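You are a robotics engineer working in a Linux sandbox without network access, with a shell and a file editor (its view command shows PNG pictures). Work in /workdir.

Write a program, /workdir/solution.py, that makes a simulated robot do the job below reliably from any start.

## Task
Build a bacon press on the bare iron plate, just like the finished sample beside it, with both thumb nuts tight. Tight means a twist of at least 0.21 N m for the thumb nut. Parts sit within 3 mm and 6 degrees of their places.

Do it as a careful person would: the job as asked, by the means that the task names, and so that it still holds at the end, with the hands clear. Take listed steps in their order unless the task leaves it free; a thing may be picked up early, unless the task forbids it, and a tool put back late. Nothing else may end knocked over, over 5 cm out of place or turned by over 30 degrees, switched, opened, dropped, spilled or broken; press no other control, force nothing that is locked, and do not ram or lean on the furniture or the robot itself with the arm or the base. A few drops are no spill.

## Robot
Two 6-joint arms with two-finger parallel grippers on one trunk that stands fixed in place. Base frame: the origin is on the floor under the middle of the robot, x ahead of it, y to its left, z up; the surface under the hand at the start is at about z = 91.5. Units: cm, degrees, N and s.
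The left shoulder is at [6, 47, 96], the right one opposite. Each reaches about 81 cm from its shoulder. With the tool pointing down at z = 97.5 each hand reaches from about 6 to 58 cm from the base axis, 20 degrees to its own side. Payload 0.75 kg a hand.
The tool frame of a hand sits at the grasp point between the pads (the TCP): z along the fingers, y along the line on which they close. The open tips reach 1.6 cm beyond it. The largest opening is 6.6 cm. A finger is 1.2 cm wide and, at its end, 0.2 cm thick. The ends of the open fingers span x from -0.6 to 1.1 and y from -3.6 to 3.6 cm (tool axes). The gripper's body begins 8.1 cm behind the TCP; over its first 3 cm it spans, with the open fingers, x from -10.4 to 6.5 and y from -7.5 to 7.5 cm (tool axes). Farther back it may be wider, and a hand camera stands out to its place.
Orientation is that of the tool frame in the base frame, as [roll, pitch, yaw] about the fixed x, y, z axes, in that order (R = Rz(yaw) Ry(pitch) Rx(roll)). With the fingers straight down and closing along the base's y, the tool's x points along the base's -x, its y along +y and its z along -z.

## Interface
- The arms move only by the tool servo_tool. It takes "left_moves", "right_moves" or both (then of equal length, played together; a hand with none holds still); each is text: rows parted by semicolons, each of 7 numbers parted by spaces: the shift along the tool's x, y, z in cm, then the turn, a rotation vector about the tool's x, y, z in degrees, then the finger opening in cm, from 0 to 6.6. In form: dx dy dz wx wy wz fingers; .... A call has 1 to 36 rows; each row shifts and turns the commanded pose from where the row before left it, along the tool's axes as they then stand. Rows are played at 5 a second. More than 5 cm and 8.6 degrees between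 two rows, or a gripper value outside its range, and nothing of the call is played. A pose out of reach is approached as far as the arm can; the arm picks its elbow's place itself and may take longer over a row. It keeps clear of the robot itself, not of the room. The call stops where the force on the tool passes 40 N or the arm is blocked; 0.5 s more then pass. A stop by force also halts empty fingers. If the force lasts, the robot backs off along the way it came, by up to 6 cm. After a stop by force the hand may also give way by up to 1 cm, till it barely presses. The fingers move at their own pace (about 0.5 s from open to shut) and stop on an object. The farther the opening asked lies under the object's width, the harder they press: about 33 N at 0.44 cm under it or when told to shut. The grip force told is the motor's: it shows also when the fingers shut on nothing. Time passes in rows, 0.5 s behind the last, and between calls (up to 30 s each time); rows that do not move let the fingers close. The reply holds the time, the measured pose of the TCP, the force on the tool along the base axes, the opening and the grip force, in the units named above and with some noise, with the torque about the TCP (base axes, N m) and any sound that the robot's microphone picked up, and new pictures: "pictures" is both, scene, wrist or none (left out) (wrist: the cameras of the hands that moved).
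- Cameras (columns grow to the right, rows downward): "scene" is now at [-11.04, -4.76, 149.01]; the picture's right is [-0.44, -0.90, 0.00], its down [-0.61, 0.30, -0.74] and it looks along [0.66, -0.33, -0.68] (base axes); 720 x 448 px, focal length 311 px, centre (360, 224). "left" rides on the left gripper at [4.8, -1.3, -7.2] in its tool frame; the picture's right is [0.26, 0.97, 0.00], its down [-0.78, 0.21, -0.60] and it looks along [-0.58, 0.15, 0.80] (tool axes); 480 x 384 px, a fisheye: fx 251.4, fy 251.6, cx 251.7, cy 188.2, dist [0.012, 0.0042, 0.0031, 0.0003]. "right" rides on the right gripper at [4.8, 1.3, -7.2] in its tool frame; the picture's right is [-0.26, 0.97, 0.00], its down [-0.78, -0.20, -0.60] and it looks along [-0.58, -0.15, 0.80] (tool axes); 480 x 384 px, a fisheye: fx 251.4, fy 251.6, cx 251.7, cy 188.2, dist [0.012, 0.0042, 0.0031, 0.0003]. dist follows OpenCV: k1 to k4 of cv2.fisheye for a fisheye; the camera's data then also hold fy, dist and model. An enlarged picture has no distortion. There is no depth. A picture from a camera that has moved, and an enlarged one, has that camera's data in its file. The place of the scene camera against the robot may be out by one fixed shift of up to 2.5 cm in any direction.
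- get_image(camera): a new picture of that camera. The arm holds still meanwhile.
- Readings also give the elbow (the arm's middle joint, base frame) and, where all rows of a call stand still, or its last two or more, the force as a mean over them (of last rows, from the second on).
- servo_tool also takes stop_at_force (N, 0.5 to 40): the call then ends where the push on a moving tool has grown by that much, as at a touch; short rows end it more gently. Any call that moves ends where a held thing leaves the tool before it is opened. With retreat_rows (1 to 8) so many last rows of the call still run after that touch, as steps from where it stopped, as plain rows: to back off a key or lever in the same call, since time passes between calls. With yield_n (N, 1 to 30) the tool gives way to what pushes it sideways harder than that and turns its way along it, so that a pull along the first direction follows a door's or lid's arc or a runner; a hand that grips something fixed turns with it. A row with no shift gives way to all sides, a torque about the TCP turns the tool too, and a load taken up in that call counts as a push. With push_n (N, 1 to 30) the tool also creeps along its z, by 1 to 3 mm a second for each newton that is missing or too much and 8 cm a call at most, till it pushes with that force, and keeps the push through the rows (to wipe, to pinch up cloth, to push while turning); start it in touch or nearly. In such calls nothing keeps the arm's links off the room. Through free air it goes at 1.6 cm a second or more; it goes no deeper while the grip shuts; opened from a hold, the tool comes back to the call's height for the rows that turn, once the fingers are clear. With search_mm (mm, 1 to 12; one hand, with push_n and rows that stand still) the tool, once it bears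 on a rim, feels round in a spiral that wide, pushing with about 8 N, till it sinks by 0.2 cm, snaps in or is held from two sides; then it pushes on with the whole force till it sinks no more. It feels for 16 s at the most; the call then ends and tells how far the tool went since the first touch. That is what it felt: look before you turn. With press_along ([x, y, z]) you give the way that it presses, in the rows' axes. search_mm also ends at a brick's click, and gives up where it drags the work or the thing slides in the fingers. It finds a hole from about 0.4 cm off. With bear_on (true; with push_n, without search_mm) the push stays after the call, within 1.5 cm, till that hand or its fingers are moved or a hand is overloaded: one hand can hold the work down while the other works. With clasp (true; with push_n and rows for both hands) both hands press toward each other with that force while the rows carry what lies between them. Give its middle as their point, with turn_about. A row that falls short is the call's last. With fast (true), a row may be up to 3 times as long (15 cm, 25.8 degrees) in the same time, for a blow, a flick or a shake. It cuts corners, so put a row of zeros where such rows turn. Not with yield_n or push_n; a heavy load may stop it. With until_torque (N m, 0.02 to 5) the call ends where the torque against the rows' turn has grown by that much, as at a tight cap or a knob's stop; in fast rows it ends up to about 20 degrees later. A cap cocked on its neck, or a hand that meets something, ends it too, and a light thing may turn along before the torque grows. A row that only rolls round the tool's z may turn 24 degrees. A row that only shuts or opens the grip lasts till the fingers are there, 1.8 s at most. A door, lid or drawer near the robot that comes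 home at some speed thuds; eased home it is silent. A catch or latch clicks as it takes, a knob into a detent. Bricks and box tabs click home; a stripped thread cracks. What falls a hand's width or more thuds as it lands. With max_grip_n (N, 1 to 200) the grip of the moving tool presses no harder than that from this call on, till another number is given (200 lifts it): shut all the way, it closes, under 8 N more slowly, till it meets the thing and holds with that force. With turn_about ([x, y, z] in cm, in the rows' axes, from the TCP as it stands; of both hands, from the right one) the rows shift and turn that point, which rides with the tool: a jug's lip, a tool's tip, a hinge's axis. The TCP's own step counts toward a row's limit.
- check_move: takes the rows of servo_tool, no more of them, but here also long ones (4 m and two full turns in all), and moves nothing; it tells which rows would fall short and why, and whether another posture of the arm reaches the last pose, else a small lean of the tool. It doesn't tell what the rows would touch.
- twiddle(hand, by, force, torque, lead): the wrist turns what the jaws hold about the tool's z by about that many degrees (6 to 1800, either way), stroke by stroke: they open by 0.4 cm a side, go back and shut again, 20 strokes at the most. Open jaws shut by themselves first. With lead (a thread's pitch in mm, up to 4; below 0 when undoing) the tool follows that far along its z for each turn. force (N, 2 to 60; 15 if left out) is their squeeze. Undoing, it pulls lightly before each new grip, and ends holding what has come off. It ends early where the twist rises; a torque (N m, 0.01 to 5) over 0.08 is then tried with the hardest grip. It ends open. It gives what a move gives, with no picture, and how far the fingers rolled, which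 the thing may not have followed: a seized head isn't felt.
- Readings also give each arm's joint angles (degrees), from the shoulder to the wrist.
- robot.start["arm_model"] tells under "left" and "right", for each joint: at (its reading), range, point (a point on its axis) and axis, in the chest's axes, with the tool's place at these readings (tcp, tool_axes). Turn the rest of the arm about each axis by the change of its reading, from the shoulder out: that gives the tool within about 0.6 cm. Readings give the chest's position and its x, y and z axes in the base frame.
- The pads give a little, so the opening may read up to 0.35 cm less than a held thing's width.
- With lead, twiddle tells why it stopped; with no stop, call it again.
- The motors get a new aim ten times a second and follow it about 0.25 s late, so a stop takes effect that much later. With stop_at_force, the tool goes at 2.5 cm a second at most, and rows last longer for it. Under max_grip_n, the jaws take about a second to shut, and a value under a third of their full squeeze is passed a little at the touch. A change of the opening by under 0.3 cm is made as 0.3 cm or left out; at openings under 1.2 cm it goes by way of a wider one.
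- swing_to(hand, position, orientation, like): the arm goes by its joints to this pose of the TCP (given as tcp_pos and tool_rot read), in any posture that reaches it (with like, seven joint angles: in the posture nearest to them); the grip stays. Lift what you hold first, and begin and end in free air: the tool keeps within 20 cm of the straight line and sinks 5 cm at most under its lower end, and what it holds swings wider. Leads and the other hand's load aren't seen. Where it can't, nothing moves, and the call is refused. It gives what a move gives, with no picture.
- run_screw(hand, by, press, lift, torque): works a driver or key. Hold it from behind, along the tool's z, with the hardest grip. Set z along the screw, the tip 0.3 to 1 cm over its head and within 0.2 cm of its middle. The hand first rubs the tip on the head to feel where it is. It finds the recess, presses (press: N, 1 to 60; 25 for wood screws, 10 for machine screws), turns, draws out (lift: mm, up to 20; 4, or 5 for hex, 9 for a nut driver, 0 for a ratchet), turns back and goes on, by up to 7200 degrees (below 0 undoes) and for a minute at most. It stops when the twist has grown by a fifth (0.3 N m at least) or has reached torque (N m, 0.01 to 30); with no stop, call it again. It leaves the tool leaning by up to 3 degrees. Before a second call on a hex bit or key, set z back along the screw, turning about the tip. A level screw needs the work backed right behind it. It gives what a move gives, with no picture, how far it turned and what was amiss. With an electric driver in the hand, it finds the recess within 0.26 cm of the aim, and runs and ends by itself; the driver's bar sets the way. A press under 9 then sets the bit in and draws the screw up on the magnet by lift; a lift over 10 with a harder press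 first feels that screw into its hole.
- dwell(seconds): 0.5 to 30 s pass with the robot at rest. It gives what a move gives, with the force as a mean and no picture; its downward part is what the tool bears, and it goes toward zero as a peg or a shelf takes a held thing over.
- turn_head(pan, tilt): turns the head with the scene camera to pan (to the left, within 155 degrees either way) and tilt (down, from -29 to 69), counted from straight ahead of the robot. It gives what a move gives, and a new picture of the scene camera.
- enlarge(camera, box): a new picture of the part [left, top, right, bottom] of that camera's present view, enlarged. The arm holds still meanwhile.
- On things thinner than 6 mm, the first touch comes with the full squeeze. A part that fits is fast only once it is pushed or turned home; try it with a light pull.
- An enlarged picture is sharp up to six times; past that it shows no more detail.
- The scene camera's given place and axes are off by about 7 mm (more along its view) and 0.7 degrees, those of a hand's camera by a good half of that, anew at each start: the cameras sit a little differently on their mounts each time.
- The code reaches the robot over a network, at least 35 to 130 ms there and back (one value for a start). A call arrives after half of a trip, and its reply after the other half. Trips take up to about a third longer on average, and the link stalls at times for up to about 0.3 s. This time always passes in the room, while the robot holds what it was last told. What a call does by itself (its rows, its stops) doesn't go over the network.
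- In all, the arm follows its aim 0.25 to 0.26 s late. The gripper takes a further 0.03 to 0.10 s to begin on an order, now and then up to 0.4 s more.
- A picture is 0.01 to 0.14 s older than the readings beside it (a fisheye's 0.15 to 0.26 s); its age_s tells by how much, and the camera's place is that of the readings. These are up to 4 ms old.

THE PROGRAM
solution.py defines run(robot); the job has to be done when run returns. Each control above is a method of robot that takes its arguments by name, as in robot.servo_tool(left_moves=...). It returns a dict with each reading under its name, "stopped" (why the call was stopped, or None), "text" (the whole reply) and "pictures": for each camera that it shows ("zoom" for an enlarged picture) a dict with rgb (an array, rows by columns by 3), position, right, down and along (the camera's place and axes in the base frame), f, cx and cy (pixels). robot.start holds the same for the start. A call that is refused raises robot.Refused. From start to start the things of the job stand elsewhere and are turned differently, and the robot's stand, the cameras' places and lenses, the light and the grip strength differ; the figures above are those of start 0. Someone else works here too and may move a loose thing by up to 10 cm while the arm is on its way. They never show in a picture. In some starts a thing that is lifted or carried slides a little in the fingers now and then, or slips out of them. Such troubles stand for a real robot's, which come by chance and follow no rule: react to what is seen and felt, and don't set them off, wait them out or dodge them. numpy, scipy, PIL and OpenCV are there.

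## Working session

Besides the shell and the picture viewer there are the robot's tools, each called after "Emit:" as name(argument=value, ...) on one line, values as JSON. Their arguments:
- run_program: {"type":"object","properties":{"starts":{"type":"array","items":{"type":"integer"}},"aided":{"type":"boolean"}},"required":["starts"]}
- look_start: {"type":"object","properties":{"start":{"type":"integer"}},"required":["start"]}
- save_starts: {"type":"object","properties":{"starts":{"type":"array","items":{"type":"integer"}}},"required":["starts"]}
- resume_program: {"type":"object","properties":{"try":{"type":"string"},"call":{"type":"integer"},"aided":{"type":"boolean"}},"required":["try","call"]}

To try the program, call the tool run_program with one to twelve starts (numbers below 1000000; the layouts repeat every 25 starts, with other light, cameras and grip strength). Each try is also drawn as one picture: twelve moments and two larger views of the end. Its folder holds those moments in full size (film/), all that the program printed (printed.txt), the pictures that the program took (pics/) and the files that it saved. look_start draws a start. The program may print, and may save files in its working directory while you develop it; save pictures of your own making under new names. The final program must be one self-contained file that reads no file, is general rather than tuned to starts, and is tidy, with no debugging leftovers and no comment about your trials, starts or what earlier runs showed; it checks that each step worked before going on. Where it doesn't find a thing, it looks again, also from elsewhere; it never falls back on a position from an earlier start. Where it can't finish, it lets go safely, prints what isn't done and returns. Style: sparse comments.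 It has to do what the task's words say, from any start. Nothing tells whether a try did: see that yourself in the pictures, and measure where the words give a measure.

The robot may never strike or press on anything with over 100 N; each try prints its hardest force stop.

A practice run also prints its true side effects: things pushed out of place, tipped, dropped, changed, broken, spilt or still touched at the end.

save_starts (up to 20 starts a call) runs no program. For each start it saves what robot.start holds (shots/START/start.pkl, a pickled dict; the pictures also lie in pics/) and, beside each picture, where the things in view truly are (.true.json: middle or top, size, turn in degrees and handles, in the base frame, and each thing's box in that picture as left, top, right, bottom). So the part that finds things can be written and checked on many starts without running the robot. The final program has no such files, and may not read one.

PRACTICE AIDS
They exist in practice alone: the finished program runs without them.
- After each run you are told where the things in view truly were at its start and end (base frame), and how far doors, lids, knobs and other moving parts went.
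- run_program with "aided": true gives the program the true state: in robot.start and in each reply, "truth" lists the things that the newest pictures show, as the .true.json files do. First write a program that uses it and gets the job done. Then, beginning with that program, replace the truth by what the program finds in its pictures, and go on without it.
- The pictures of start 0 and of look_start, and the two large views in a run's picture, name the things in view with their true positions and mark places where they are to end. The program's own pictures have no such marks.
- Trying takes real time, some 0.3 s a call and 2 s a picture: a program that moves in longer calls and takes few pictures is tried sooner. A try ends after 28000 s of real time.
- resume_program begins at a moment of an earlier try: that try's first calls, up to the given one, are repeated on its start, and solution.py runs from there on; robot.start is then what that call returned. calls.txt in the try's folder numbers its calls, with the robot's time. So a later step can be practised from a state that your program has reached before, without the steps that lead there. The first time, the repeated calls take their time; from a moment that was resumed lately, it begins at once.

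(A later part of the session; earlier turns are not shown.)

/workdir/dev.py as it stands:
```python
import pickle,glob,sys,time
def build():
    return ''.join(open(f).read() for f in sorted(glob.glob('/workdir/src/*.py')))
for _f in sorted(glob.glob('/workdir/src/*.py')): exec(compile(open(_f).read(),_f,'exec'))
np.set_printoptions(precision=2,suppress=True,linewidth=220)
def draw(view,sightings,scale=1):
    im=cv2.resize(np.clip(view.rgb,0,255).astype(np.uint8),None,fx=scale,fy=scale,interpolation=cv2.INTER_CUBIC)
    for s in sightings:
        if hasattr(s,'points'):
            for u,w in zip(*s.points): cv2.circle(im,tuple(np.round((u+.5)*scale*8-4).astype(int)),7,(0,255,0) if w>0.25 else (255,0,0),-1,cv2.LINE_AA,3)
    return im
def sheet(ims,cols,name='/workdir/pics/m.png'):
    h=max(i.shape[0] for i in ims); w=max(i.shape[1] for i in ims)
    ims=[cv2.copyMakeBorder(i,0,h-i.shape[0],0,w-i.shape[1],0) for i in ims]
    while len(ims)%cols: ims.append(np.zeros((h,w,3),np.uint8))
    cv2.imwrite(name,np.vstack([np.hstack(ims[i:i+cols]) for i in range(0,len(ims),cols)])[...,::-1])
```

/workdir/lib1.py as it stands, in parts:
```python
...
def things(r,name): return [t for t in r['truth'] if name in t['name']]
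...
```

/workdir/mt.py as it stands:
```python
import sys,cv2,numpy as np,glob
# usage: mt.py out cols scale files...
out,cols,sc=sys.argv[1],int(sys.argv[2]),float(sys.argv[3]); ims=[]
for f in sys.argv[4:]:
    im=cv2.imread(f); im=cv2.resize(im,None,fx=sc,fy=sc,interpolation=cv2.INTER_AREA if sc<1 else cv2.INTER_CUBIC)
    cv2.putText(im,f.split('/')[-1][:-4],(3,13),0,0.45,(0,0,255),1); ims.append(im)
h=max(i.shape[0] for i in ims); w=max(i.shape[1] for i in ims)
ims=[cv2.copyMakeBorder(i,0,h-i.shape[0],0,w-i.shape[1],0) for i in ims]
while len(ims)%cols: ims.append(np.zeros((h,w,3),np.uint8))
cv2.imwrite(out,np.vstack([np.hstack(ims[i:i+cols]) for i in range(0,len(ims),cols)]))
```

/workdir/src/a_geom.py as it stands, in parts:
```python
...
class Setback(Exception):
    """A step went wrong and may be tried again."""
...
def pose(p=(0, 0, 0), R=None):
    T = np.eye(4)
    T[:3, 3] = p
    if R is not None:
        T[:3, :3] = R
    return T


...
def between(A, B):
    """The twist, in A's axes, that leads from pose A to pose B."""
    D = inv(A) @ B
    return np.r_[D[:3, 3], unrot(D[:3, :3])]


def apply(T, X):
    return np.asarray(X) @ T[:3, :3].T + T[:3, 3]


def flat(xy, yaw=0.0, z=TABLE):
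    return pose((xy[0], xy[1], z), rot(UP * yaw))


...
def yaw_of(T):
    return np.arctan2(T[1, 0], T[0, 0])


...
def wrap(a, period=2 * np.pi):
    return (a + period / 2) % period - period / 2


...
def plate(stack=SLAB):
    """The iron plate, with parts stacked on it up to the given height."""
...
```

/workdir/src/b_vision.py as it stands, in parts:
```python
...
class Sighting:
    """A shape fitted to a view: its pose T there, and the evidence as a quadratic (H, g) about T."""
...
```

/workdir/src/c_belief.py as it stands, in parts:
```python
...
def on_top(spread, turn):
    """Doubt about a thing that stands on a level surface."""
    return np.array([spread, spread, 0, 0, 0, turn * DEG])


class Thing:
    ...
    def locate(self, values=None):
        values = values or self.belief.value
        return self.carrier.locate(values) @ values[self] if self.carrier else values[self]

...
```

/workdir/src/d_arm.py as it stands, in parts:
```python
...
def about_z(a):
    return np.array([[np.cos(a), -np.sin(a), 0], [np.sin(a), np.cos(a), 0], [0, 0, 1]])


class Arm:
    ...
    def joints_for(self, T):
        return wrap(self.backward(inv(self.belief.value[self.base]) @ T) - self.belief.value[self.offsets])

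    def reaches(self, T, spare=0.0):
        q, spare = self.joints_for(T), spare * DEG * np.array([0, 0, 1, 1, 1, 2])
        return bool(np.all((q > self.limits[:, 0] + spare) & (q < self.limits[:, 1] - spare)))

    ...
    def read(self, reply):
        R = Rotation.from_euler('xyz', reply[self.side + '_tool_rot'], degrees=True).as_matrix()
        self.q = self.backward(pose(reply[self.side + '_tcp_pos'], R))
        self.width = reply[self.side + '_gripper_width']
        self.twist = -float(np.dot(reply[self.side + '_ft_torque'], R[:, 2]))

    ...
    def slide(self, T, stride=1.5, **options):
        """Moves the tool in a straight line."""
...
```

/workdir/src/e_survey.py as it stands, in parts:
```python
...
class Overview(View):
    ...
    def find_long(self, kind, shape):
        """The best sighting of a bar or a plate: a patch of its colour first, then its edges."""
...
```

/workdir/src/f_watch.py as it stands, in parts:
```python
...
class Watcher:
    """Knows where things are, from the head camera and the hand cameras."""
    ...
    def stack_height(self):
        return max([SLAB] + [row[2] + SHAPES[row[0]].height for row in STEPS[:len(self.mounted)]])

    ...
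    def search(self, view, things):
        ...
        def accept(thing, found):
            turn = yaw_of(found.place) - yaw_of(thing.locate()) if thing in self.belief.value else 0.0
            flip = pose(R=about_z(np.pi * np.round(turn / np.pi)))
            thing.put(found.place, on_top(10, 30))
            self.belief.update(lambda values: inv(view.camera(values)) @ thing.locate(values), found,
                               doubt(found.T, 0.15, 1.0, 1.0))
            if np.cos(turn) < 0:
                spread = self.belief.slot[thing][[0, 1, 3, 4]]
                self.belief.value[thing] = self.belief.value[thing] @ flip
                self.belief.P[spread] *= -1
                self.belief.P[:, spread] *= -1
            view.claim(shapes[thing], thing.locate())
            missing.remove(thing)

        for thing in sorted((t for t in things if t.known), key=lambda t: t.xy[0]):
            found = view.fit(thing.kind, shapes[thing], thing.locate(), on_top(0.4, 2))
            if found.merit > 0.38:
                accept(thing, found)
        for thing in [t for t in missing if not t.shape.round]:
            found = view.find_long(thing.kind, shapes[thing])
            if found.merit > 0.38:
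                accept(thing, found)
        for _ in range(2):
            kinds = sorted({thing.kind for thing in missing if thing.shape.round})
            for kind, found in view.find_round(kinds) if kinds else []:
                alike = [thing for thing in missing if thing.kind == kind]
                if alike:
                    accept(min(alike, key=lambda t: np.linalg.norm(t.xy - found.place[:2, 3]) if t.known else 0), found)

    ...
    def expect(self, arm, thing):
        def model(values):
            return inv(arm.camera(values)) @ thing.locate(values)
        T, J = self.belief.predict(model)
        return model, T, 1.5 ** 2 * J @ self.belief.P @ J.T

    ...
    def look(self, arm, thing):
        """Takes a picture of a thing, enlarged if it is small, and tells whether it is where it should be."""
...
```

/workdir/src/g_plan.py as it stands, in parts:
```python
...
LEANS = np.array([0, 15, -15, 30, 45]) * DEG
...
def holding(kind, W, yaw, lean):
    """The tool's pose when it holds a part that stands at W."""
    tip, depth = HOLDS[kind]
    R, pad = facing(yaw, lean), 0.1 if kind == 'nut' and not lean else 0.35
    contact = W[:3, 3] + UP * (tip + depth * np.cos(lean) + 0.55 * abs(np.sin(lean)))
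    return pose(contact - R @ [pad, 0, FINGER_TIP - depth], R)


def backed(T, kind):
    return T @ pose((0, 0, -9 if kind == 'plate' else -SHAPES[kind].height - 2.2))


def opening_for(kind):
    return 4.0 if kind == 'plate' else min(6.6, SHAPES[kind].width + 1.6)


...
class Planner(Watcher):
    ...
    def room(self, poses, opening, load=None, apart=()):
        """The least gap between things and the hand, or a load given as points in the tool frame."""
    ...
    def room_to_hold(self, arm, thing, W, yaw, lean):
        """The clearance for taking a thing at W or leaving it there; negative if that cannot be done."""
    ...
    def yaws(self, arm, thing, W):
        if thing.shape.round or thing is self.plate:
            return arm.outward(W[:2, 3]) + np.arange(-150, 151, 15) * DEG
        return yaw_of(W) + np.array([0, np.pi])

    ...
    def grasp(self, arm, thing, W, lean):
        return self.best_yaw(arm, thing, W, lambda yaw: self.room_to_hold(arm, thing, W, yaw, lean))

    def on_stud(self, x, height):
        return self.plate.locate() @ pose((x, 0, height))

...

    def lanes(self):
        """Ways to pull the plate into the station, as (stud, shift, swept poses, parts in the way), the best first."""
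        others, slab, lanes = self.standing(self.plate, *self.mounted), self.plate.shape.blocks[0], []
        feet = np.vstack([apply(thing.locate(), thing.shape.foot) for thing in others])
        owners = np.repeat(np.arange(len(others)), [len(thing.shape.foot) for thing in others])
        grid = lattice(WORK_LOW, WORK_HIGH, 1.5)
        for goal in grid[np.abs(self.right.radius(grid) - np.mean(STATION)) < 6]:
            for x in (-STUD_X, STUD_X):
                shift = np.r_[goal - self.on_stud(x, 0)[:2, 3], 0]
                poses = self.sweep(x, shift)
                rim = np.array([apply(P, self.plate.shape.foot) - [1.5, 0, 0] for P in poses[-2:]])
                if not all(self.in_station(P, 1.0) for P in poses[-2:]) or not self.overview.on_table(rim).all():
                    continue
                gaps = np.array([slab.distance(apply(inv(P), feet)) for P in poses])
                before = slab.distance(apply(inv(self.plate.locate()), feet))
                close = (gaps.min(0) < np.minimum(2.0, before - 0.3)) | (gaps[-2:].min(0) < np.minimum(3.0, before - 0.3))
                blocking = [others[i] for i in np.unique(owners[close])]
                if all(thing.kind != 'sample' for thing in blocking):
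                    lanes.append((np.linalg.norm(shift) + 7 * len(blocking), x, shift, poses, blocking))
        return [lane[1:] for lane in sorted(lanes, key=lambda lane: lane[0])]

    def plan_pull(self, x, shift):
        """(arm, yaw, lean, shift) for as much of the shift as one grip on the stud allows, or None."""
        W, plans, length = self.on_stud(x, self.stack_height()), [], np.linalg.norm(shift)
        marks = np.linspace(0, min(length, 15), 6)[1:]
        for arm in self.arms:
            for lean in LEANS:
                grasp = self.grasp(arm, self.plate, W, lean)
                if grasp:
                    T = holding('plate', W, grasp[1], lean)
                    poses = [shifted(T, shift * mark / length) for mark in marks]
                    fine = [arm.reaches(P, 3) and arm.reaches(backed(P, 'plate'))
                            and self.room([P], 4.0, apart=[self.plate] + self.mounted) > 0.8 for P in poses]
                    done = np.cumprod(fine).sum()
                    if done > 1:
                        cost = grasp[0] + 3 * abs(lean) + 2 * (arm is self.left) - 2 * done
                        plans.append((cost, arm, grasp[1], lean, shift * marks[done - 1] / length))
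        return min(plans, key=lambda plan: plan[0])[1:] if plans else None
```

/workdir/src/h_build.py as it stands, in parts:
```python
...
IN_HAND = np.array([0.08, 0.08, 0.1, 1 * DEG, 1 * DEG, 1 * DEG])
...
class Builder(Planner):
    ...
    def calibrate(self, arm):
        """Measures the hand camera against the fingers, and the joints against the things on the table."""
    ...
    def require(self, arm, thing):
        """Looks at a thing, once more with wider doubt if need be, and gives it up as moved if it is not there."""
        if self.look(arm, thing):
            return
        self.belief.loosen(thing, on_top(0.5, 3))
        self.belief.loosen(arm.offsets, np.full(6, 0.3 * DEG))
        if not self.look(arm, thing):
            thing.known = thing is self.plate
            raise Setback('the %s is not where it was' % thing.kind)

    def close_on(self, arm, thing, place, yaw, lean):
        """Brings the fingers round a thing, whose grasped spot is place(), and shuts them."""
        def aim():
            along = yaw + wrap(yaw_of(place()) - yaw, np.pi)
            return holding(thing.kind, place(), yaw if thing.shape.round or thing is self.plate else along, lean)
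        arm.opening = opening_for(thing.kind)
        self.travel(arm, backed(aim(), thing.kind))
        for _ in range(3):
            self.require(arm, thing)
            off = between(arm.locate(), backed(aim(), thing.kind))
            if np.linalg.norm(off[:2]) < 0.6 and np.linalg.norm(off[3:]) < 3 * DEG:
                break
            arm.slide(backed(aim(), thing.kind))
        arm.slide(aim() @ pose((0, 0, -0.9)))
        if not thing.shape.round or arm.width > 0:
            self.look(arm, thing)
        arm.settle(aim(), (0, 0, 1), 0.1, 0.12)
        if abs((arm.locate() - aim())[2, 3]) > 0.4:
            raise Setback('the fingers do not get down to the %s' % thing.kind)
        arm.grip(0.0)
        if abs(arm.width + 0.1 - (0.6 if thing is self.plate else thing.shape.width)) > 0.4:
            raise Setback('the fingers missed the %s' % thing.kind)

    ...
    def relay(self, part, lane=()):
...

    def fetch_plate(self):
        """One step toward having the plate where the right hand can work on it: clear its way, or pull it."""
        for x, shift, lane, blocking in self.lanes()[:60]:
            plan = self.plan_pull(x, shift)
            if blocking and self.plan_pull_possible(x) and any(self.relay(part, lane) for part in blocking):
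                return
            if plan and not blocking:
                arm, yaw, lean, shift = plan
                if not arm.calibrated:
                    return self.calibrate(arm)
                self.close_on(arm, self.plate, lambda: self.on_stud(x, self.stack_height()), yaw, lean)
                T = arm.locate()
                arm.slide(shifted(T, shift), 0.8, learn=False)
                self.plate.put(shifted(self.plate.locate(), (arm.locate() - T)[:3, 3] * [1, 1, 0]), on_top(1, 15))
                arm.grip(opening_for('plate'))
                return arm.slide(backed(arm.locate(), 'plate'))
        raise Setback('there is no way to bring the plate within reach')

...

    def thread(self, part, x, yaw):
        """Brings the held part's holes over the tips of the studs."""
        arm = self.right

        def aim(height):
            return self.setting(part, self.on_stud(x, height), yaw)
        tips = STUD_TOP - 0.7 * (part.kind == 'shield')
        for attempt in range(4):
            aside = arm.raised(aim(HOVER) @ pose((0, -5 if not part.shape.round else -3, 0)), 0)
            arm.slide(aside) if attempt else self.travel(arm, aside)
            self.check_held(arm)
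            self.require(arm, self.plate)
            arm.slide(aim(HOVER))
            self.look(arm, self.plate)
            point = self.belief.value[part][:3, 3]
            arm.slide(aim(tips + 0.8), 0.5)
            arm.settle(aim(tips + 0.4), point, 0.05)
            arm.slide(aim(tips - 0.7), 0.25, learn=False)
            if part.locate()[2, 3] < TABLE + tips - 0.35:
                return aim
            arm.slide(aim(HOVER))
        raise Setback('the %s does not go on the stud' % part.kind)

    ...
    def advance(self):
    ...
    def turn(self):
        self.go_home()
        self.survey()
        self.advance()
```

```bash
cd /workdir && python3 - <<'E'
def sub(f,a,b):
    s=open(f).read(); assert s.count(a)==1,(f,a,s.count(a)); open(f,'w').write(s.replace(a,b))
sub('src/f_watch.py',"""            turn = yaw_of(found.place) - yaw_of(thing.locate()) if thing in self.belief.value else 0.0
            flip = pose(R=about_z(np.pi * np.round(turn / np.pi)))
""","")
sub('src/f_watch.py',"""            if np.cos(turn) < 0:
                spread = self.belief.slot[thing][[0, 1, 3, 4]]
                self.belief.value[thing] = self.belief.value[thing] @ flip
                self.belief.P[spread] *= -1
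                self.belief.P[:, spread] *= -1
""","")
sub('src/f_watch.py',"""            found = view.find_long(thing.kind, shapes[thing])
""","""            found = view.find_long(thing.kind, shapes[thing])
            if thing.known and found.place[:3, 0] @ thing.locate()[:3, 0] < 0:
                found = view.fit(thing.kind, shapes[thing], found.place @ pose(R=about_z(np.pi)), on_top(0.4, 2))
""")
sub('src/h_build.py',"""        if not thing.shape.round or arm.width > 0:
            self.look(arm, thing)
""","""        self.look(arm, thing)
""")
E
cat > harness.py <<'E'
# development wrapper: logs, overlays, truth comparisons, checkpoints
import dev, pickle, time, os, traceback, copy
from dev import *
class S: n=0; clock=0; truth={}; out=None; last=None; depth=0; t0=time.time(); B=None; pics=True; dir='.'
def say(*a):
    print('%4d %5.1f'%(S.n,S.clock),' '*S.depth+' '.join(str(x) for x in a),file=S.out,flush=True)
def enc(r):
    r=dict(r); r['pictures']={c:{**p,'rgb':cv2.imencode('.png',p['rgb'])[1]} for c,p in r.get('pictures',{}).items()}; return r
def dec(r):
    r=dict(r); r['pictures']={c:{**p,'rgb':cv2.imdecode(p['rgb'],1)} for c,p in r.get('pictures',{}).items()}; return r
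def load(d):
    f=open(d+'/log.pk','rb'); L=[]
    while True:
        try: L.append(pickle.load(f))
        except EOFError: return L
def note(r):
    S.clock=r.get('clock',S.clock); S.last=r
    if r.get('truth'): S.truth=r['truth']
class Log:
    def __init__(s,robot):
        s.r=robot; s.start=robot.start; s.Refused=robot.Refused; s.f=open('log.pk','wb'); pickle.dump((S.n,'start',{},enc(robot.start)),s.f); note(robot.start)
    def __getattr__(s,n):
        def f(**k):
            r=getattr(s.r,n)(**k); S.n+=1; pickle.dump((S.n,n,k,enc(r)),s.f); s.f.flush(); note(r)
            if r.get('stopped'): say('STOPPED',r['stopped'])
            for key in r:
                if 'sound' in key or 'heard' in key: say('SOUND',key,r[key])
            return r
        return f
class Replay:
    class Refused(Exception): pass
    def __init__(s,d):
        s.L={x[0]:x for x in load(d)}; s.start=dec(s.L[min(s.L)][3])
    def __getattr__(s,n):
        def f(**k):
            S.n+=1
            if S.n not in s.L or s.L[S.n][1]!=n: raise SystemExit('replay diverged at %d: %s'%(S.n,n))
            r=dec(s.L[S.n][3]); note(r); return r
        return f
def err(thing):
    T=thing.locate(); c=[t for t in S.truth if (thing.kind in t['name'] if thing.kind!='weight' else 'weight' in t['name'])]
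    if not c: return ''
    t=min(c,key=lambda t:np.linalg.norm(np.array(t['centre'][:2])-T[:2,3]))
    m=apply(T,[0,0,t['size'][2]/2])
    return 'true %s err %s%s tilt %s/%.1f'%(np.array(t['centre']),m-t['centre'],'' if thing.shape.round else ' yaw %.1f'%(wrap(yaw_of(T)-t['yaw']*DEG,np.pi)/DEG),t['tilt'],np.arccos(min(1,T[2,2]))/DEG)
def short(x):
    if isinstance(x,Arm): return x.side
    if isinstance(x,Thing): return x.kind+(str(x.xy.round(1)) if x.known else '?')
    if isinstance(x,np.ndarray) and x.shape==(4,4): return 'T%s'%x[:3,3].round(2)
    if isinstance(x,(list,tuple)): return '('+','.join(short(y) for y in x[:7])+')'
    if isinstance(x,(float,np.floating)): return '%.2f'%x
    if callable(x): return 'f'
    return str(x)
def trace(cls,name,ret=False):
    f=getattr(cls,name)
    def g(self,*a,**k):
        if not ret: say(name,*[short(x) for x in a])
        S.depth+=1; t=time.process_time()
        try: r=f(self,*a,**k)
        finally: S.depth-=1
        if ret: say(name,short(a[0]) if a else '','->',short(r),'%.1fs'%(time.process_time()-t))
        return r
    setattr(cls,name,g)
for n in 'calibrate take put_down fetch_plate thread mount run_down let_go recover tighten scout pull'.split():
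    if hasattr(Builder,n): trace(Builder,n)
for n in 'plan_mount plan_relay'.split(): trace(Builder,n,True)
_init=Sighting.__init__
def init(self,*a,**k): _init(self,*a,**k); S.sighting=self
Sighting.__init__=init
_sight=Watcher.sight
def sight(self,arm,view,thing,*a,**k):
    _,T,cov=self.expect(arm,thing); r=_sight(self,arm,view,thing,*a,**k); s=S.sighting; d=between(T,s.T); _,T2,_=self.expect(arm,thing); e=between(T,T2)
    say('see',thing.kind,'OK' if r else 'FAIL','%.2f %.2f'%(s.score,s.seen),'sd',np.sqrt(np.diag(cov)[:3]),'d',e[:3],(e[3:]/DEG).round(1),err(thing))
    if S.pics: cv2.imwrite(S.dir+'/s%04d_%s.jpg'%(S.n,thing.kind),draw(view,[s])[...,::-1])
    return r
Watcher.sight=sight
_fing=Watcher.look_at_fingers
def fing(self,arm):
    r=_fing(self,arm); d=between(arm.told_mount,self.belief.value[arm.mount]); say('fingers %.2f'%S.sighting.score,arm.told_mount[:3,:3]@d[:3],d[3:]/DEG); return r
Watcher.look_at_fingers=fing
_search=Watcher.search
def search(self,view,things,*a,**k):
    t=time.process_time(); r=_search(self,view,things,*a,**k)
    say('survey %.1fs real %d'%(time.process_time()-t,time.time()-S.t0),' '.join(short(t) for t in things))
    say('  offsets',*[self.belief.value[a.offsets]/DEG for a in self.arms],'scene',between(self.told_head,self.belief.value['scene'])[:3],'plate',err(self.plate) if self.plate.known else '')
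    im=np.clip(view.rgb,0,255).astype(np.uint8); im[~view.unclaimed]=im[~view.unclaimed]*[.7,1,.7]
    if S.pics: cv2.imwrite(S.dir+'/o%04d.jpg'%S.n,im[...,::-1])
    return r
Watcher.search=search
_follow=Arm.follow
def follow(self,path,*a,**k):
    try: return _follow(self,path,*a,**k)
    finally:
        T=self.locate(); say('go',self.side[0],len(path),T[:3,3],'miss',(T-self.locate(q=path[-1]))[:3,3],((self.q-path[-1])/DEG).round(1),'F',np.array(S.last.get(self.side+'_force',0)).round(0),'w',self.width)
Arm.follow=follow
_grip=Arm.grip
def grip(self,o,*a,**k):
    p=self.locate()[:3,3]; r=_grip(self,o,*a,**k); say('grip',o,'w',self.width,S.last.get(self.side+'_grasp_force'),'moved',self.locate()[:3,3]-p); return r
Arm.grip=grip
def checkpoint(B):
    keep=B.robot,B.overview
    B.robot=B.right.robot=B.left.robot=B.overview=None
    pickle.dump((S.n,B),open(S.dir+'/ck%04d.pk'%S.n,'wb'))
    B.robot,B.overview=keep; B.right.robot=B.left.robot=B.robot
def restore(f,robot):
    S.n,B=pickle.load(open(f,'rb')); B.robot=B.right.robot=B.left.robot=robot; return B
_survey=Watcher.survey
def survey(self): checkpoint(self); return _survey(self)
Watcher.survey=survey
def main(robot,ck=None,body=None):
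    S.out=open('dev.txt','w')
    if ck: S.n=int(ck[-7:-3])
    robot=Log(robot); B=restore(ck,robot) if ck else Builder(robot)
    try: body(B) if body else B.work()
    except Exception:
        say(traceback.format_exc()); print(traceback.format_exc()[-500:])
    say('end real %d'%(time.time()-S.t0))
def offline(d,ck=None,body=None):
    S.out=sys.stdout; S.dir='/workdir/pics/off'; os.makedirs(S.dir,exist_ok=True); robot=Replay(d)
    B=restore(d+'/ck%04d.pk'%ck,robot) if ck else Builder(robot); S.B=B
    body(B) if body else B.work()
E
cat > solution.py <<'E'
import sys; sys.path.insert(0,'/workdir')
from harness import *
def body(B):
    for i in range(9):
        B.turn()
        if B.mounted: break
def run(robot): main(robot,body=body)
E
cat > t3.py <<'E'
# offline planner test on true layouts
from harness import *
import json
S.out=sys.stdout
class Fake:
    def __init__(s,k): s.start=pickle.load(open(f'shots/{k}/start.pkl','rb'))
    def turn_head(s,**k): return s.start
class OV:
    bare=None
    def on_table(s,X): return (X[...,0]>s.edge)&(X[...,1]>-70)&(X[...,1]<32)
    def at(s,im,X): return np.ones(X.shape[:-1])
def world(k):
    B=Builder(Fake(k)); tr=json.load(open(f'shots/{k}/pics/000_scene.true.json'))['things']; B.overview=OV()
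    B.overview.edge=27 if min(t['centre'][0] for t in tr)<36.2 else 32
    for t in tr:
        kind='sample' if 'sample' in t['name'] else t['name'].split()[-1]
        next(x for x in B.things if x.kind==kind and not x.known).put(flat(t['centre'],t['yaw']*DEG),on_top(1,1))
    return B
if __name__=='__main__':
  for k in map(int,sys.argv[1:] or range(25)):
    B=world(k); acts=[]; t0=time.time(); S.out=open('/dev/null','w')
    for a in B.arms: a.calibrated=True
    def take(arm,part,yaw,lean): arm.held=part; acts.append('%s:%s%d'%(arm.side[0],part.kind[:2],round(lean/DEG)))
    def put_down(arm,W,yaw): arm.held.put(flat(W[:2,3],yaw),on_top(1,1)); arm.held=None; acts[-1]+='>%d,%d'%tuple(W[:2,3])
    def mount(part,x,seat,yaw): B.right.held=None; part.put(pose((x,0,seat)),IN_HAND,B.plate); B.mounted.append(part); acts[-1]+='!'
    def pull(arm,x,yaw,lean,shift): B.plate.put(shifted(B.plate.locate(),shift),on_top(1,1)); acts.append('%s:PULL%d>%d,%d'%(arm.side[0],round(lean/DEG),*B.plate.xy))
    B.take,B.put_down,B.mount,B.pull=take,put_down,mount,pull
    try:
        while len(B.mounted)<9 and len(acts)<30: B.advance()
    except Setback as e: acts.append('SETBACK %s'%e)
    print(k,len(acts),'%.0fs'%(time.time()-t0),' '.join(acts),flush=True)
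E
python3 - <<'E'
def sub(f,a,b):
    s=open(f).read(); assert s.count(a)==1,(f,a,s.count(a)); open(f,'w').write(s.replace(a,b))
s=open('/workdir/src/h_build.py').read()
a=s.index("    def fetch_plate"); b=s.index("    def thread")
s=s[:a]+'''    def pull(self, arm, x, yaw, lean, shift):
        self.close_on(arm, self.plate, lambda: self.on_stud(x, self.stack_height()), yaw, lean)
        T = arm.locate()
        arm.slide(shifted(T, shift), 0.8, learn=False)
        self.plate.put(shifted(self.plate.locate(), (arm.locate() - T)[:3, 3] * [1, 1, 0]), on_top(1, 15))
        arm.grip(opening_for('plate'))
        arm.slide(backed(arm.locate(), 'plate'))

    def fetch_plate(self):
        """One step toward having the plate where the right hand can work on it: clear its way, or pull it."""
        grasps = {x: self.stud_grasps(x) for x in (-STUD_X, STUD_X)}
        for x, shift, lane, blocking in self.lanes([x for x in grasps if grasps[x]])[:60]:
            if any(self.relay(part, lane) for part in blocking):
                return
            plan = not blocking and self.plan_pull(grasps[x], shift)
            if plan:
                arm, yaw, lean, shift = plan
                return self.pull(arm, x, yaw, lean, shift) if arm.calibrated else self.calibrate(arm)
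        raise Setback('there is no way to bring the plate within reach')

'''+s[b:]
open('/workdir/src/h_build.py','w').write(s)
s=open('/workdir/src/g_plan.py').read()
s=s.replace("def lanes(self):","def lanes(self, studs):").replace("            for x in (-STUD_X, STUD_X):\n                shift","            for x in studs:\n                shift")
a=s.index("    def plan_pull")
s=s[:a]+'''    def stud_grasps(self, x):
        """The ways to hold a stud, as (cost, arm, yaw, lean, tool pose)."""
        W = self.on_stud(x, self.stack_height())
        return [(grasp[0] + 3 * abs(lean) + 2 * (arm is self.left), arm, grasp[1], lean, holding('plate', W, grasp[1], lean))
                for arm in self.arms for lean in LEANS for grasp in [self.grasp(arm, self.plate, W, lean)] if grasp]

    def plan_pull(self, grasps, shift):
        """(arm, yaw, lean, shift) for as much of the shift as one grip on the stud allows, or None."""
        shifts, plans = np.linspace(0, min(1, 16 / np.linalg.norm(shift)), 6)[1:, None] * shift, []
        for cost, arm, yaw, lean, T in grasps:
            done = np.cumprod([arm.reaches(P, 3) and arm.reaches(backed(P, 'plate'))
                               and self.room([P], 4.0, apart=[self.plate] + self.mounted) > 0.8
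                               for P in (shifted(T, d) for d in shifts)]).sum()
            if done > 1:
                plans.append((cost - 2 * done, arm, yaw, lean, shifts[done - 1]))
        return min(plans, key=lambda plan: plan[0])[1:] if plans else None
'''
open('/workdir/src/g_plan.py','w').write(s)
E
timeout 550 python3 t3.py
```

```text
0 13 4s r:sp0>44,-44 r:gr0>48,-52 r:PULL0>43,-25 r:we45>44,-62 r:we0! r:sp0! r:sp0! r:sh15! r:fe0! r:fe15! r:gr0! r:nu0! r:nu0!
1 13 3s r:gr0>54,-44 r:PULL15>43,-24 r:we45>46,-56 r:we0! r:sp0! r:sp0! r:sh30>42,-56 r:sh0! r:fe0! r:fe15! r:gr0! r:nu0! r:nu0!
2 8 4s r:sp0>46,-46 r:fe0>54,-46 r:fe0>50,-52 r:gr30>42,-54 r:nu0>52,-62 r:PULL30>50,-16 r:PULL30>43,-28 SETBACK no weight can be reached
3 19 5s r:sp0>42,-42 r:fe0>50,-42 r:gr0>54,-48 r:PULL15>46,-20 r:PULL15>43,-27 l:we45>38,-12 r:we0! r:sp0! r:sp30>44,-16 r:sp0! l:sh45>36,-10 r:sh0! r:fe0! r:fe0! r:gr0! r:nu15>32,-8 r:nu0! r:nu15>32,-6 r:nu0!
4 30 8s r:fe0>46,-42 r:nu0>42,-48 r:PULL15>34,-19 l:we30>46,-6 l:we30>46,-6 l:we30>46,-6 l:we30>46,-6 l:we30>46,-6 l:we30>46,-6 l:we30>46,-6 l:we30>46,-6 l:we30>46,-6 l:we30>46,-6 l:we30>46,-6 l:we30>46,-6 l:we30>46,-6 l:we30>46,-6 l:we30>46,-6 l:we30>46,-6 l:we30>46,-6 l:we30>46,-6 l:we30>46,-6 l:we30>46,-6 l:we30>46,-6 l:we30>46,-6 l:we30>46,-6 l:we30>46,-6 l:we30>46,-6 l:we30>46,-6 l:we30>46,-6
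5 30 10s r:sp0>42,-40 r:gr0>54,-38 r:nu-15>42,-48 r:PULL15>38,-17 l:we0>36,2 l:we0>36,2 l:we0>36,2 l:we0>36,2 l:we0>36,2 l:we0>36,2 l:we0>36,2 l:we0>36,2 l:we0>36,2 l:we0>36,2 l:we0>36,2 l:we0>36,2 l:we0>36,2 l:we0>36,2 l:we0>36,2 l:we0>36,2 l:we0>36,2 l:we0>36,2 l:we0>36,2 l:we0>36,2 l:we0>36,2 l:we0>36,2 l:we0>36,2 l:we0>36,2 l:we0>36,2 l:we0>36,2
6 15 4s r:gr0>48,-46 r:PULL15>46,-24 r:PULL0>46,-28 l:we45>42,-8 r:we0! r:sp0! r:sp30>40,-12 r:sp0! r:sh45>38,-12 r:sh0! r:fe0! r:fe15! r:gr0! r:nu0! r:nu0!
7 20 5s r:sp0>48,-34 r:fe0>42,-38 r:gr0>54,-38 r:nu0>42,-46 r:PULL30>45,-12 r:PULL0>40,-24 l:we45>44,2 r:we45>54,-50 r:we0! r:sp0! r:sp0! l:sh30>42,4 r:sh45>38,-10 r:sh0! r:fe0! r:fe15! r:gr0! r:nu0! r:nu45>32,-6 r:nu0!
8 17 4s r:sp0>54,-46 r:fe0>46,-48 r:nu-15>50,-54 r:PULL15>47,-26 r:PULL0>46,-29 l:we45>46,-8 r:we-15! r:sp0! r:sp30>54,-44 r:sp0! r:sh45>42,-58 r:sh0! r:fe0! r:fe0! r:gr15! r:nu0! r:nu0!
9 19 4s r:fe0>48,-44 r:gr0>54,-48 r:nu0>42,-48 r:PULL15>42,-21 l:we30>46,-2 r:we30>42,-58 r:we0! r:sp0! r:sp30>52,-34 r:sp0! l:sh30>46,0 r:sh30>42,-58 r:sh0! r:fe0! r:fe0! r:gr0! r:nu0! r:nu15>50,-36 r:nu0!
10 15 4s r:fe0>44,-38 r:nu15>50,-34 r:PULL0>38,-21 r:we45>54,-46 r:we0! r:sp0! r:sp30>54,-40 r:sp0! r:sh30>54,-46 r:sh0! r:fe0! r:fe0! r:gr0! r:nu0! r:nu0!
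11 14 3s r:nu0>46,-46 r:PULL0>40,-21 l:we15>36,-2 r:we0! r:sp0! r:sp30>54,-46 r:sp0! r:sh30>54,-50 r:sh0! r:fe0! r:fe0! r:gr0! r:nu0! r:nu0!
12 7 5s r:sp0>42,-38 r:fe15>52,-32 r:gr0>54,-40 r:nu0>42,-46 r:PULL30>39,-11 r:PULL0>35,-18 SETBACK no weight can be reached
13 15 4s r:sh15>42,-44 r:fe0>54,-44 r:nu-15>52,-52 r:nu0>42,-58 r:PULL30>37,-18 l:we30>36,-4 r:we0! r:sp0! r:sp0! r:sh0! r:fe0! r:fe0! r:gr0! r:nu0! r:nu0!
14 17 5s r:sp0>42,-44 r:gr0>54,-44 r:PULL15>45,-22 r:PULL0>43,-24 l:we30>44,-4 r:we30>42,-54 r:we0! r:sp0! r:sp15! r:sh45>42,-48 r:sh0! r:fe0! r:fe30>46,-42 r:fe0! r:gr0! r:nu0! r:nu0!
15 11 2s r:PULL15>43,-24 r:we45>42,-48 r:we0! r:sp0! r:sp0! r:sh30>42,-42 r:sh0! r:fe0! r:fe30>32,-16 r:fe0! SETBACK no grip can be reached
16 30 10s r:fe30>52,-36 r:gr0>42,-42 r:PULL45>54,-1 r:PULL30>46,-15 r:PULL15>38,-20 l:we15>32,10 r:we30>40,-34 r:we0! r:sp30>30,-6 r:sp0! r:sp30>46,-32 r:sp0! l:sh-15>36,6 l:sh-15>36,6 l:sh-15>36,6 l:sh-15>36,6 l:sh-15>36,6 l:sh-15>36,6 l:sh-15>36,6 l:sh-15>36,6 l:sh-15>36,6 l:sh-15>36,6 l:sh-15>36,6 l:sh-15>36,6 l:sh-15>36,6 l:sh-15>36,6 l:sh-15>36,6 l:sh-15>36,6 l:sh-15>36,6 l:sh-15>36,6
17 9 131s r:sp0>50,-32 r:fe0>44,-36 r:fe0>54,-38 r:nu15>48,-42 r:fe0>42,-46 r:sp0>54,-46 r:nu0>48,-50 r:fe0>54,-54 SETBACK there is no way to bring the plate within reach
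18 30 9s r:sp0>46,-52 r:fe0>54,-52 r:PULL15>49,-24 r:PULL15>48,-32 l:we30>44,-6 l:we30>44,-6 l:we30>44,-6 l:we30>44,-6 l:we30>44,-6 l:we30>44,-6 l:we30>44,-6 l:we30>44,-6 l:we30>44,-6 l:we30>44,-6 l:we30>44,-6 l:we30>44,-6 l:we30>44,-6 l:we30>44,-6 l:we30>44,-6 l:we30>44,-6 l:we30>44,-6 l:we30>44,-6 l:we30>44,-6 l:we30>44,-6 l:we30>44,-6 l:we30>44,-6 l:we30>44,-6 l:we30>44,-6 l:we30>44,-6 l:we30>44,-6
19 30 8s r:fe0>46,-52 r:fe0>54,-52 r:gr15>52,-60 r:PULL30>52,-20 r:PULL0>45,-34 l:we45>48,-10 l:we45>48,-10 l:we45>48,-10 l:we45>48,-10 l:we45>48,-10 l:we45>48,-10 l:we45>48,-10 l:we45>48,-10 l:we45>48,-10 l:we45>48,-10 l:we45>48,-10 l:we45>48,-10 l:we45>48,-10 l:we45>48,-10 l:we45>48,-10 l:we45>48,-10 l:we45>48,-10 l:we45>48,-10 l:we45>48,-10 l:we45>48,-10 l:we45>48,-10 l:we45>48,-10 l:we45>48,-10 l:we45>48,-10 l:we45>48,-10
20 15 3s r:sp0>42,-50 r:nu0>54,-46 r:PULL15>39,-23 l:we30>46,-2 r:we45>54,-56 r:we0! r:sp0! r:sp0! r:sh15! r:fe0! r:fe0! r:gr30>52,-34 r:gr0! r:nu0! r:nu0!
21 12 3s r:gr0>50,-50 r:PULL15>48,-32 r:we45>40,-60 r:we0! r:sp0! r:sp15! r:sh15! r:fe0! r:fe0! r:gr0! r:nu0! r:nu0!
22 16 5s r:sp0>52,-38 r:fe0>50,-46 r:gr0>42,-50 r:nu0>54,-52 r:PULL15>38,-21 r:we-15! r:sp0! r:sp15! l:sh15>42,0 r:sh-15! r:fe0! r:fe0! r:gr0! r:nu0! l:nu15>32,-6 r:nu0!
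23 18 5s r:sp15>54,-44 r:sp0>42,-44 r:fe0>48,-48 r:gr0>42,-54 r:PULL15>46,-22 r:PULL0>43,-30 l:we45>32,0 r:we0! r:sp0! r:sp0! l:sh45>32,0 r:sh0! r:fe0! r:fe0! r:gr0! r:nu0! r:nu30>32,-6 r:nu0!
24 30 8s r:sp0>52,-36 r:nu0>42,-46 r:PULL15>39,-21 l:we30>44,-2 l:we30>44,-2 l:we30>44,-2 l:we30>44,-2 l:we30>44,-2 l:we30>44,-2 l:we30>44,-2 l:we30>44,-2 l:we30>44,-2 l:we30>44,-2 l:we30>44,-2 l:we30>44,-2 l:we30>44,-2 l:we30>44,-2 l:we30>44,-2 l:we30>44,-2 l:we30>44,-2 l:we30>44,-2 l:we30>44,-2 l:we30>44,-2 l:we30>44,-2 l:we30>44,-2 l:we30>44,-2 l:we30>44,-2 l:we30>44,-2 l:we30>44,-2 l:we30>44,-2
```

```bash
cd /workdir && cat > t4.py <<'E'
from t3 import *
B=world(2); a=B.right; print(a.upper,a.fore,a.hand,a.bend/DEG,a.shoulder,a.limits/DEG)
for e in (11,20,25,30,38,43,50): print(e,np.sqrt(a.upper**2+a.fore**2+2*a.upper*a.fore*np.cos(e*DEG-a.bend)))
for k in range(25):
    B=world(k); out=[]
    for p in B.things[2:]:
        if p.shape.round: continue
        res=[]
        for arm in B.arms:
            for lean in LEANS:
                for yaw in B.yaws(arm,p,p.locate()):
                    T=holding(p.kind,p.locate(),yaw,lean); q=arm.joints_for(T)
                    if q[2]>25*DEG: res.append((q[2]/DEG,arm.side[0],round(lean/DEG),B.room_to_hold(arm,p,p.locate(),yaw,lean),(q/DEG)[3:].round(0)))
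        if not any(r[3]>0.25 for r in res): print(k,p.kind,p.xy,sorted(res,key=lambda r:-r[0])[:5])
E
python3 t4.py; python3 mt.py pics/m.png 3 1 runs/011_start0/film/0[1-6]*.png
```

```text
30.58050849806131 30.008442145502986 19.971702481260827 11.230278763851128 [  6.01 -46.99  95.99] [[-170.  170.]
 [ -99.   65.]
 [  38.  173.]
 [ -80.   80.]
 [  20.  121.]
 [-170.  170.]]
11 60.58882831522099
20 60.41162195432033
25 60.15208591733397
30 59.77805747863557
38 58.94332655610703
43 58.27549101431123
50 57.15450221940401
2 weight [50.8 20.3] [(np.float64(41.710178667225605), 'l', 45, -1.0, array([-52.,  54.,  94.])), (np.float64(33.02897917854442), 'l', 30, -1.0, array([-30.,  59.,  73.]))]
2 shield [42.8 18. ] [(np.float64(54.75816432126556), 'l', 45, -1.0, array([-55.,  53., 100.])), (np.float64(47.320105929303054), 'l', 30, -1.0, array([-33.,  55.,  78.])), (np.float64(39.52046766601067), 'l', -15, -1.0, array([ -14.,   63., -118.])), (np.float64(38.28934289036591), 'l', 15, -1.0, array([-14.,  63.,  61.])), (np.float64(29.356029528666916), 'l', 0, -1.0, array([   0.,   75., -129.]))]
12 weight [45.8 23.2] [(np.float64(45.26045102229898), 'l', 45, -1.0, array([-53.,  58., 103.])), (np.float64(38.87452529616089), 'l', 30, -1.0, array([-33.,  58.,  84.])), (np.float64(32.1398723443162), 'l', -15, -1.0, array([ -15.,   64., -112.])), (np.float64(31.071843008765796), 'l', 15, -1.0, array([-15.,  65.,  67.]))]
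15 grip [ 59.3 -23. ] [(np.float64(34.279502114908574), 'r', 45, -1.0, array([ 45.,  94., -94.])), (np.float64(29.687395773240542), 'r', 30, -1.0, array([ 30.,  95., -89.]))]
17 grip [ 53.1 -13.5] [(np.float64(33.368615798079695), 'r', 45, -1.0, array([ 45.,  97., -96.])), (np.float64(31.07314694997125), 'r', 30, -1.0, array([ 30.,  96., -92.])), (np.float64(27.681883533467616), 'r', -15, -1.0, array([15., 98., 92.])), (np.float64(26.987273640018927), 'r', 15, -1.0, array([ 15.,  98., -87.]))]
18 grip [ 62.2 -23.3] []
```

View /workdir/pics/m.png

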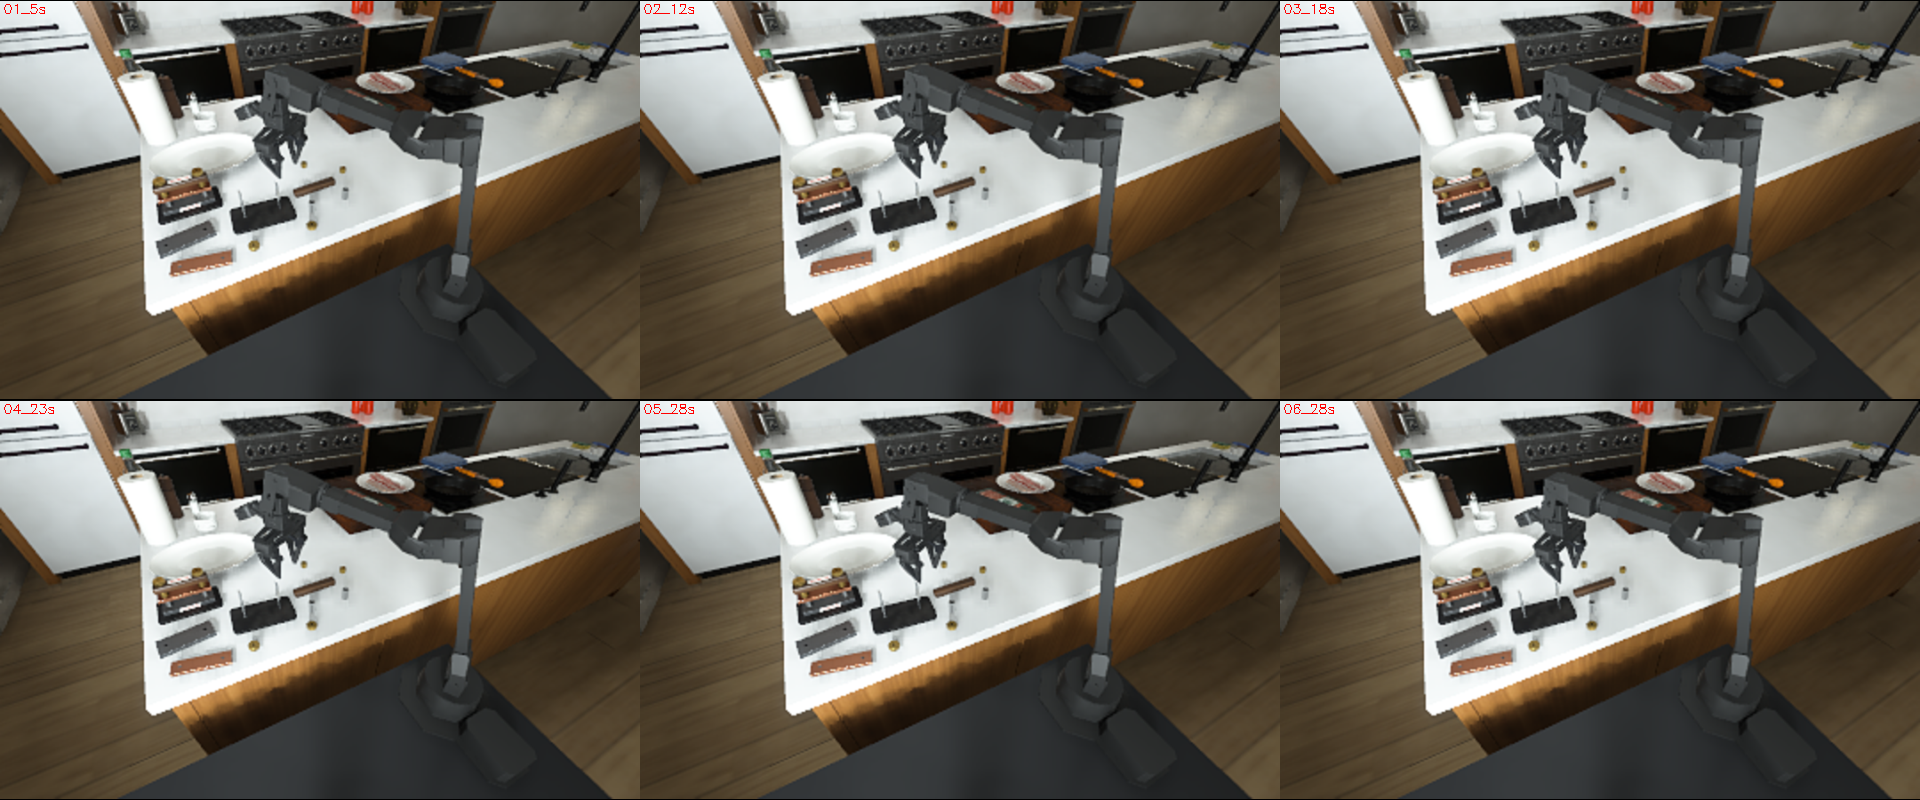

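```bash
cd /workdir && cat > t4.py <<'E'
from t3 import *
for k in (0,2,7,12,16,17,23):
    B=world(k); st=B.robot.start
    for a in B.arms:
        print(k,a.side,a.shoulder,a.upper,a.fore,a.hand,a.bend/DEG,a.q/DEG,st[a.side+'_joint angles'],st['arm_model'][a.side]['at'])
print(world(2).robot.start['arm_model']['left'])
E
python3 t4.py
```

```text
0 right [  5.99 -47.01  95.99] 30.588247743210136 29.998109940461244 19.970723572269485 11.219452771867887 [ 35.57 -12.55  76.46   0.08 116.53  35.6 ] [35.6, -12.6, 0.0, 76.5, 0.1, 116.6, 35.6] [35.59, -12.55, 0.0, 76.45, 0.1, 116.59, 35.56]
0 left [ 5.99 46.99 95.99] 30.590261522255737 30.00388974783103 19.980663152157884 11.220670818175035 [ -0.11 -16.49  80.9    0.11 115.99  -0.06] [0.1, -16.5, 0.0, 81.0, -0.1, 116.0, 0.1] [0.14, -16.51, 0.0, 80.95, -0.09, 116.04, 0.1]
2 right [  6.01 -46.99  95.99] 30.58050849806131 30.008442145502986 19.971702481260827 11.230278763851128 [ 59.85  19.27  40.68   0.05 120.78  59.78] [59.8, 19.3, 0.0, 40.6, 0.0, 120.8, 59.8] [59.84, 19.34, 0.0, 40.58, 0.04, 120.81, 59.75]
2 left [ 6.01 47.01 95.99] 30.583493914201494 29.998801642732328 19.97170248126083 -40.30309655029088 [-59.94  73.76 -15.65  -0.05 122.6  -59.86] [59.9, 22.1, 0.0, 36.0, 0.1, 122.6, 59.8] [59.92, 22.15, 0.0, 36.04, 0.06, 122.56, 59.82]
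7 right [  5.99 -46.99  96.03] 30.586515002530117 29.996821498285453 19.971154197992664 11.229726685129263 [ 59.57  14.48  48.02   0.01 118.08  59.47] [59.6, 14.6, 0.0, 47.9, 0.0, 118.2, 59.5] [59.63, 14.56, 0.0, 47.85, -0.02, 118.22, 59.48]
7 left [ 5.99 47.01 96.03] 30.58640384223029 30.00277487166812 19.971374514539555 -27.954524193860774 [-59.59  53.82   8.65  -0.1  118.16 -59.54] [59.6, 14.7, 0.0, 47.7, 0.2, 118.3, 59.5] [59.58, 14.66, 0.0, 47.73, 0.15, 118.27, 59.49]
12 right [  5.99 -47.01  96.01] 30.5828546738201 29.9983432875884 19.97137451453955 11.2293028906203 [ 49.84  10.65  53.69  -0.02 116.3   49.73] [49.8, 10.6, 0.0, 53.7, 0.0, 116.4, 49.7] [49.85, 10.65, 0.0, 53.66, 0.0, 116.39, 49.71]
12 left [ 5.99 46.99 96.01] 30.588013992412126 30.00027333208816 19.981251212073783 -47.64233805687316 [-60.22  85.15 -29.86   0.05 125.38 -60.2 ] [60.2, 26.4, 0.0, 28.8, 0.0, 125.4, 60.2] [60.2, 26.36, 0.0, 28.84, 0.0, 125.44, 60.17]
16 right [  5.99 -46.99  96.02] 30.586706262688697 29.99424278090714 19.970425633921774 11.232951837307974 [ -0.05 -19.24  90.73  -0.   108.81  -0.15] [0.0, -19.2, 0.0, 90.7, 0.0, 108.9, -0.1] [0.02, -19.22, 0.0, 90.69, -0.01, 108.92, -0.1]
16 left [ 5.99 47.01 96.02] 30.5887397582836 29.997629906377604 19.98091339253539 -26.742184548752423 [-59.64  51.81  10.96  -0.06 117.72 -59.57] [59.6, 13.9, 0.0, 48.8, 0.1, 117.9, 59.5] [59.59, 13.88, 0.0, 48.82, 0.15, 117.86, 59.54]
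17 right [  5.99 -47.    96.  ] 30.588097358286277 29.997366551082447 19.97050074484864 11.224401783881463 [ -0.01 -19.21  90.79   0.11 108.82   0.12] [0.0, -19.2, 0.0, 90.8, 0.1, 108.9, 0.1] [0.01, -19.23, 0.0, 90.8, 0.06, 108.86, 0.08]
17 left [ 5.99 47.   96.  ] 30.58958155974024 29.9893631142777 19.971146687158445 -11.903235639187391 [-49.66  31.76  33.29   0.02 115.59 -49.55] [49.7, 8.6, 0.0, 56.5, 0.0, 115.5, 49.5] [49.65, 8.57, 0.0, 56.53, -0.03, 115.55, 49.53]
23 right [  6.02 -47.01  96.  ] 30.586789632127136 30.002319910300272 19.970813704003152 11.211476606246627 [ 49.78   9.94  54.53  -0.03 116.04  49.87] [49.8, 9.9, 0.0, 54.6, 0.0, 116.0, 49.8] [49.78, 9.92, 0.0, 54.56, -0.02, 116.05, 49.79]
23 left [ 6.02 46.99 96.  ] 30.58157124805722 30.002274913746124 19.971206773753057 -33.79849183619441 [-59.77  63.25  -2.72   0.05 120.14 -59.64] [59.7, 18.3, 0.0, 42.2, 0.0, 120.2, 59.6] [59.73, 18.26, 0.0, 42.24, 0.02, 120.16, 59.64]
{'at': [59.92, 22.15, 0.0, 36.04, 0.06, 122.56, 59.82], 'range': [[-175.0, 175.0], [-104.0, 70.0], [0.0, 0.0], [2.0, 178.0], [-175.0, 175.0], [-105.0, 126.0], [-175.0, 175.0]], 'point': [[6.0, 47.0, -4.8], [6.0, 47.0, 0.0], [6.0, 47.0, 0.0], [14.43, 32.44, 25.54], [22.95, 17.73, 36.08], [27.21, 10.38, 41.35], [27.14, 10.49, 30.88]], 'axis': [[0.0, 0.0, -1.0], [0.8653, 0.5012, 0.0], [0.0, 0.0, 0.0], [0.8653, 0.5012, 0.0], [-0.426, 0.7353, -0.5271], [0.8656, 0.5008, -0.0009], [0.0073, -0.0108, 0.9999]], 'slides': [False, False, False, False, False, False, False], 'tcp': [27.07, 10.6, 21.38], 'tool_axes': [[-1.0, 0.0013, 0.0065], [0.0014, 0.9999, 0.0108], [-0.0065, 0.0108, -0.9999]]}
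```

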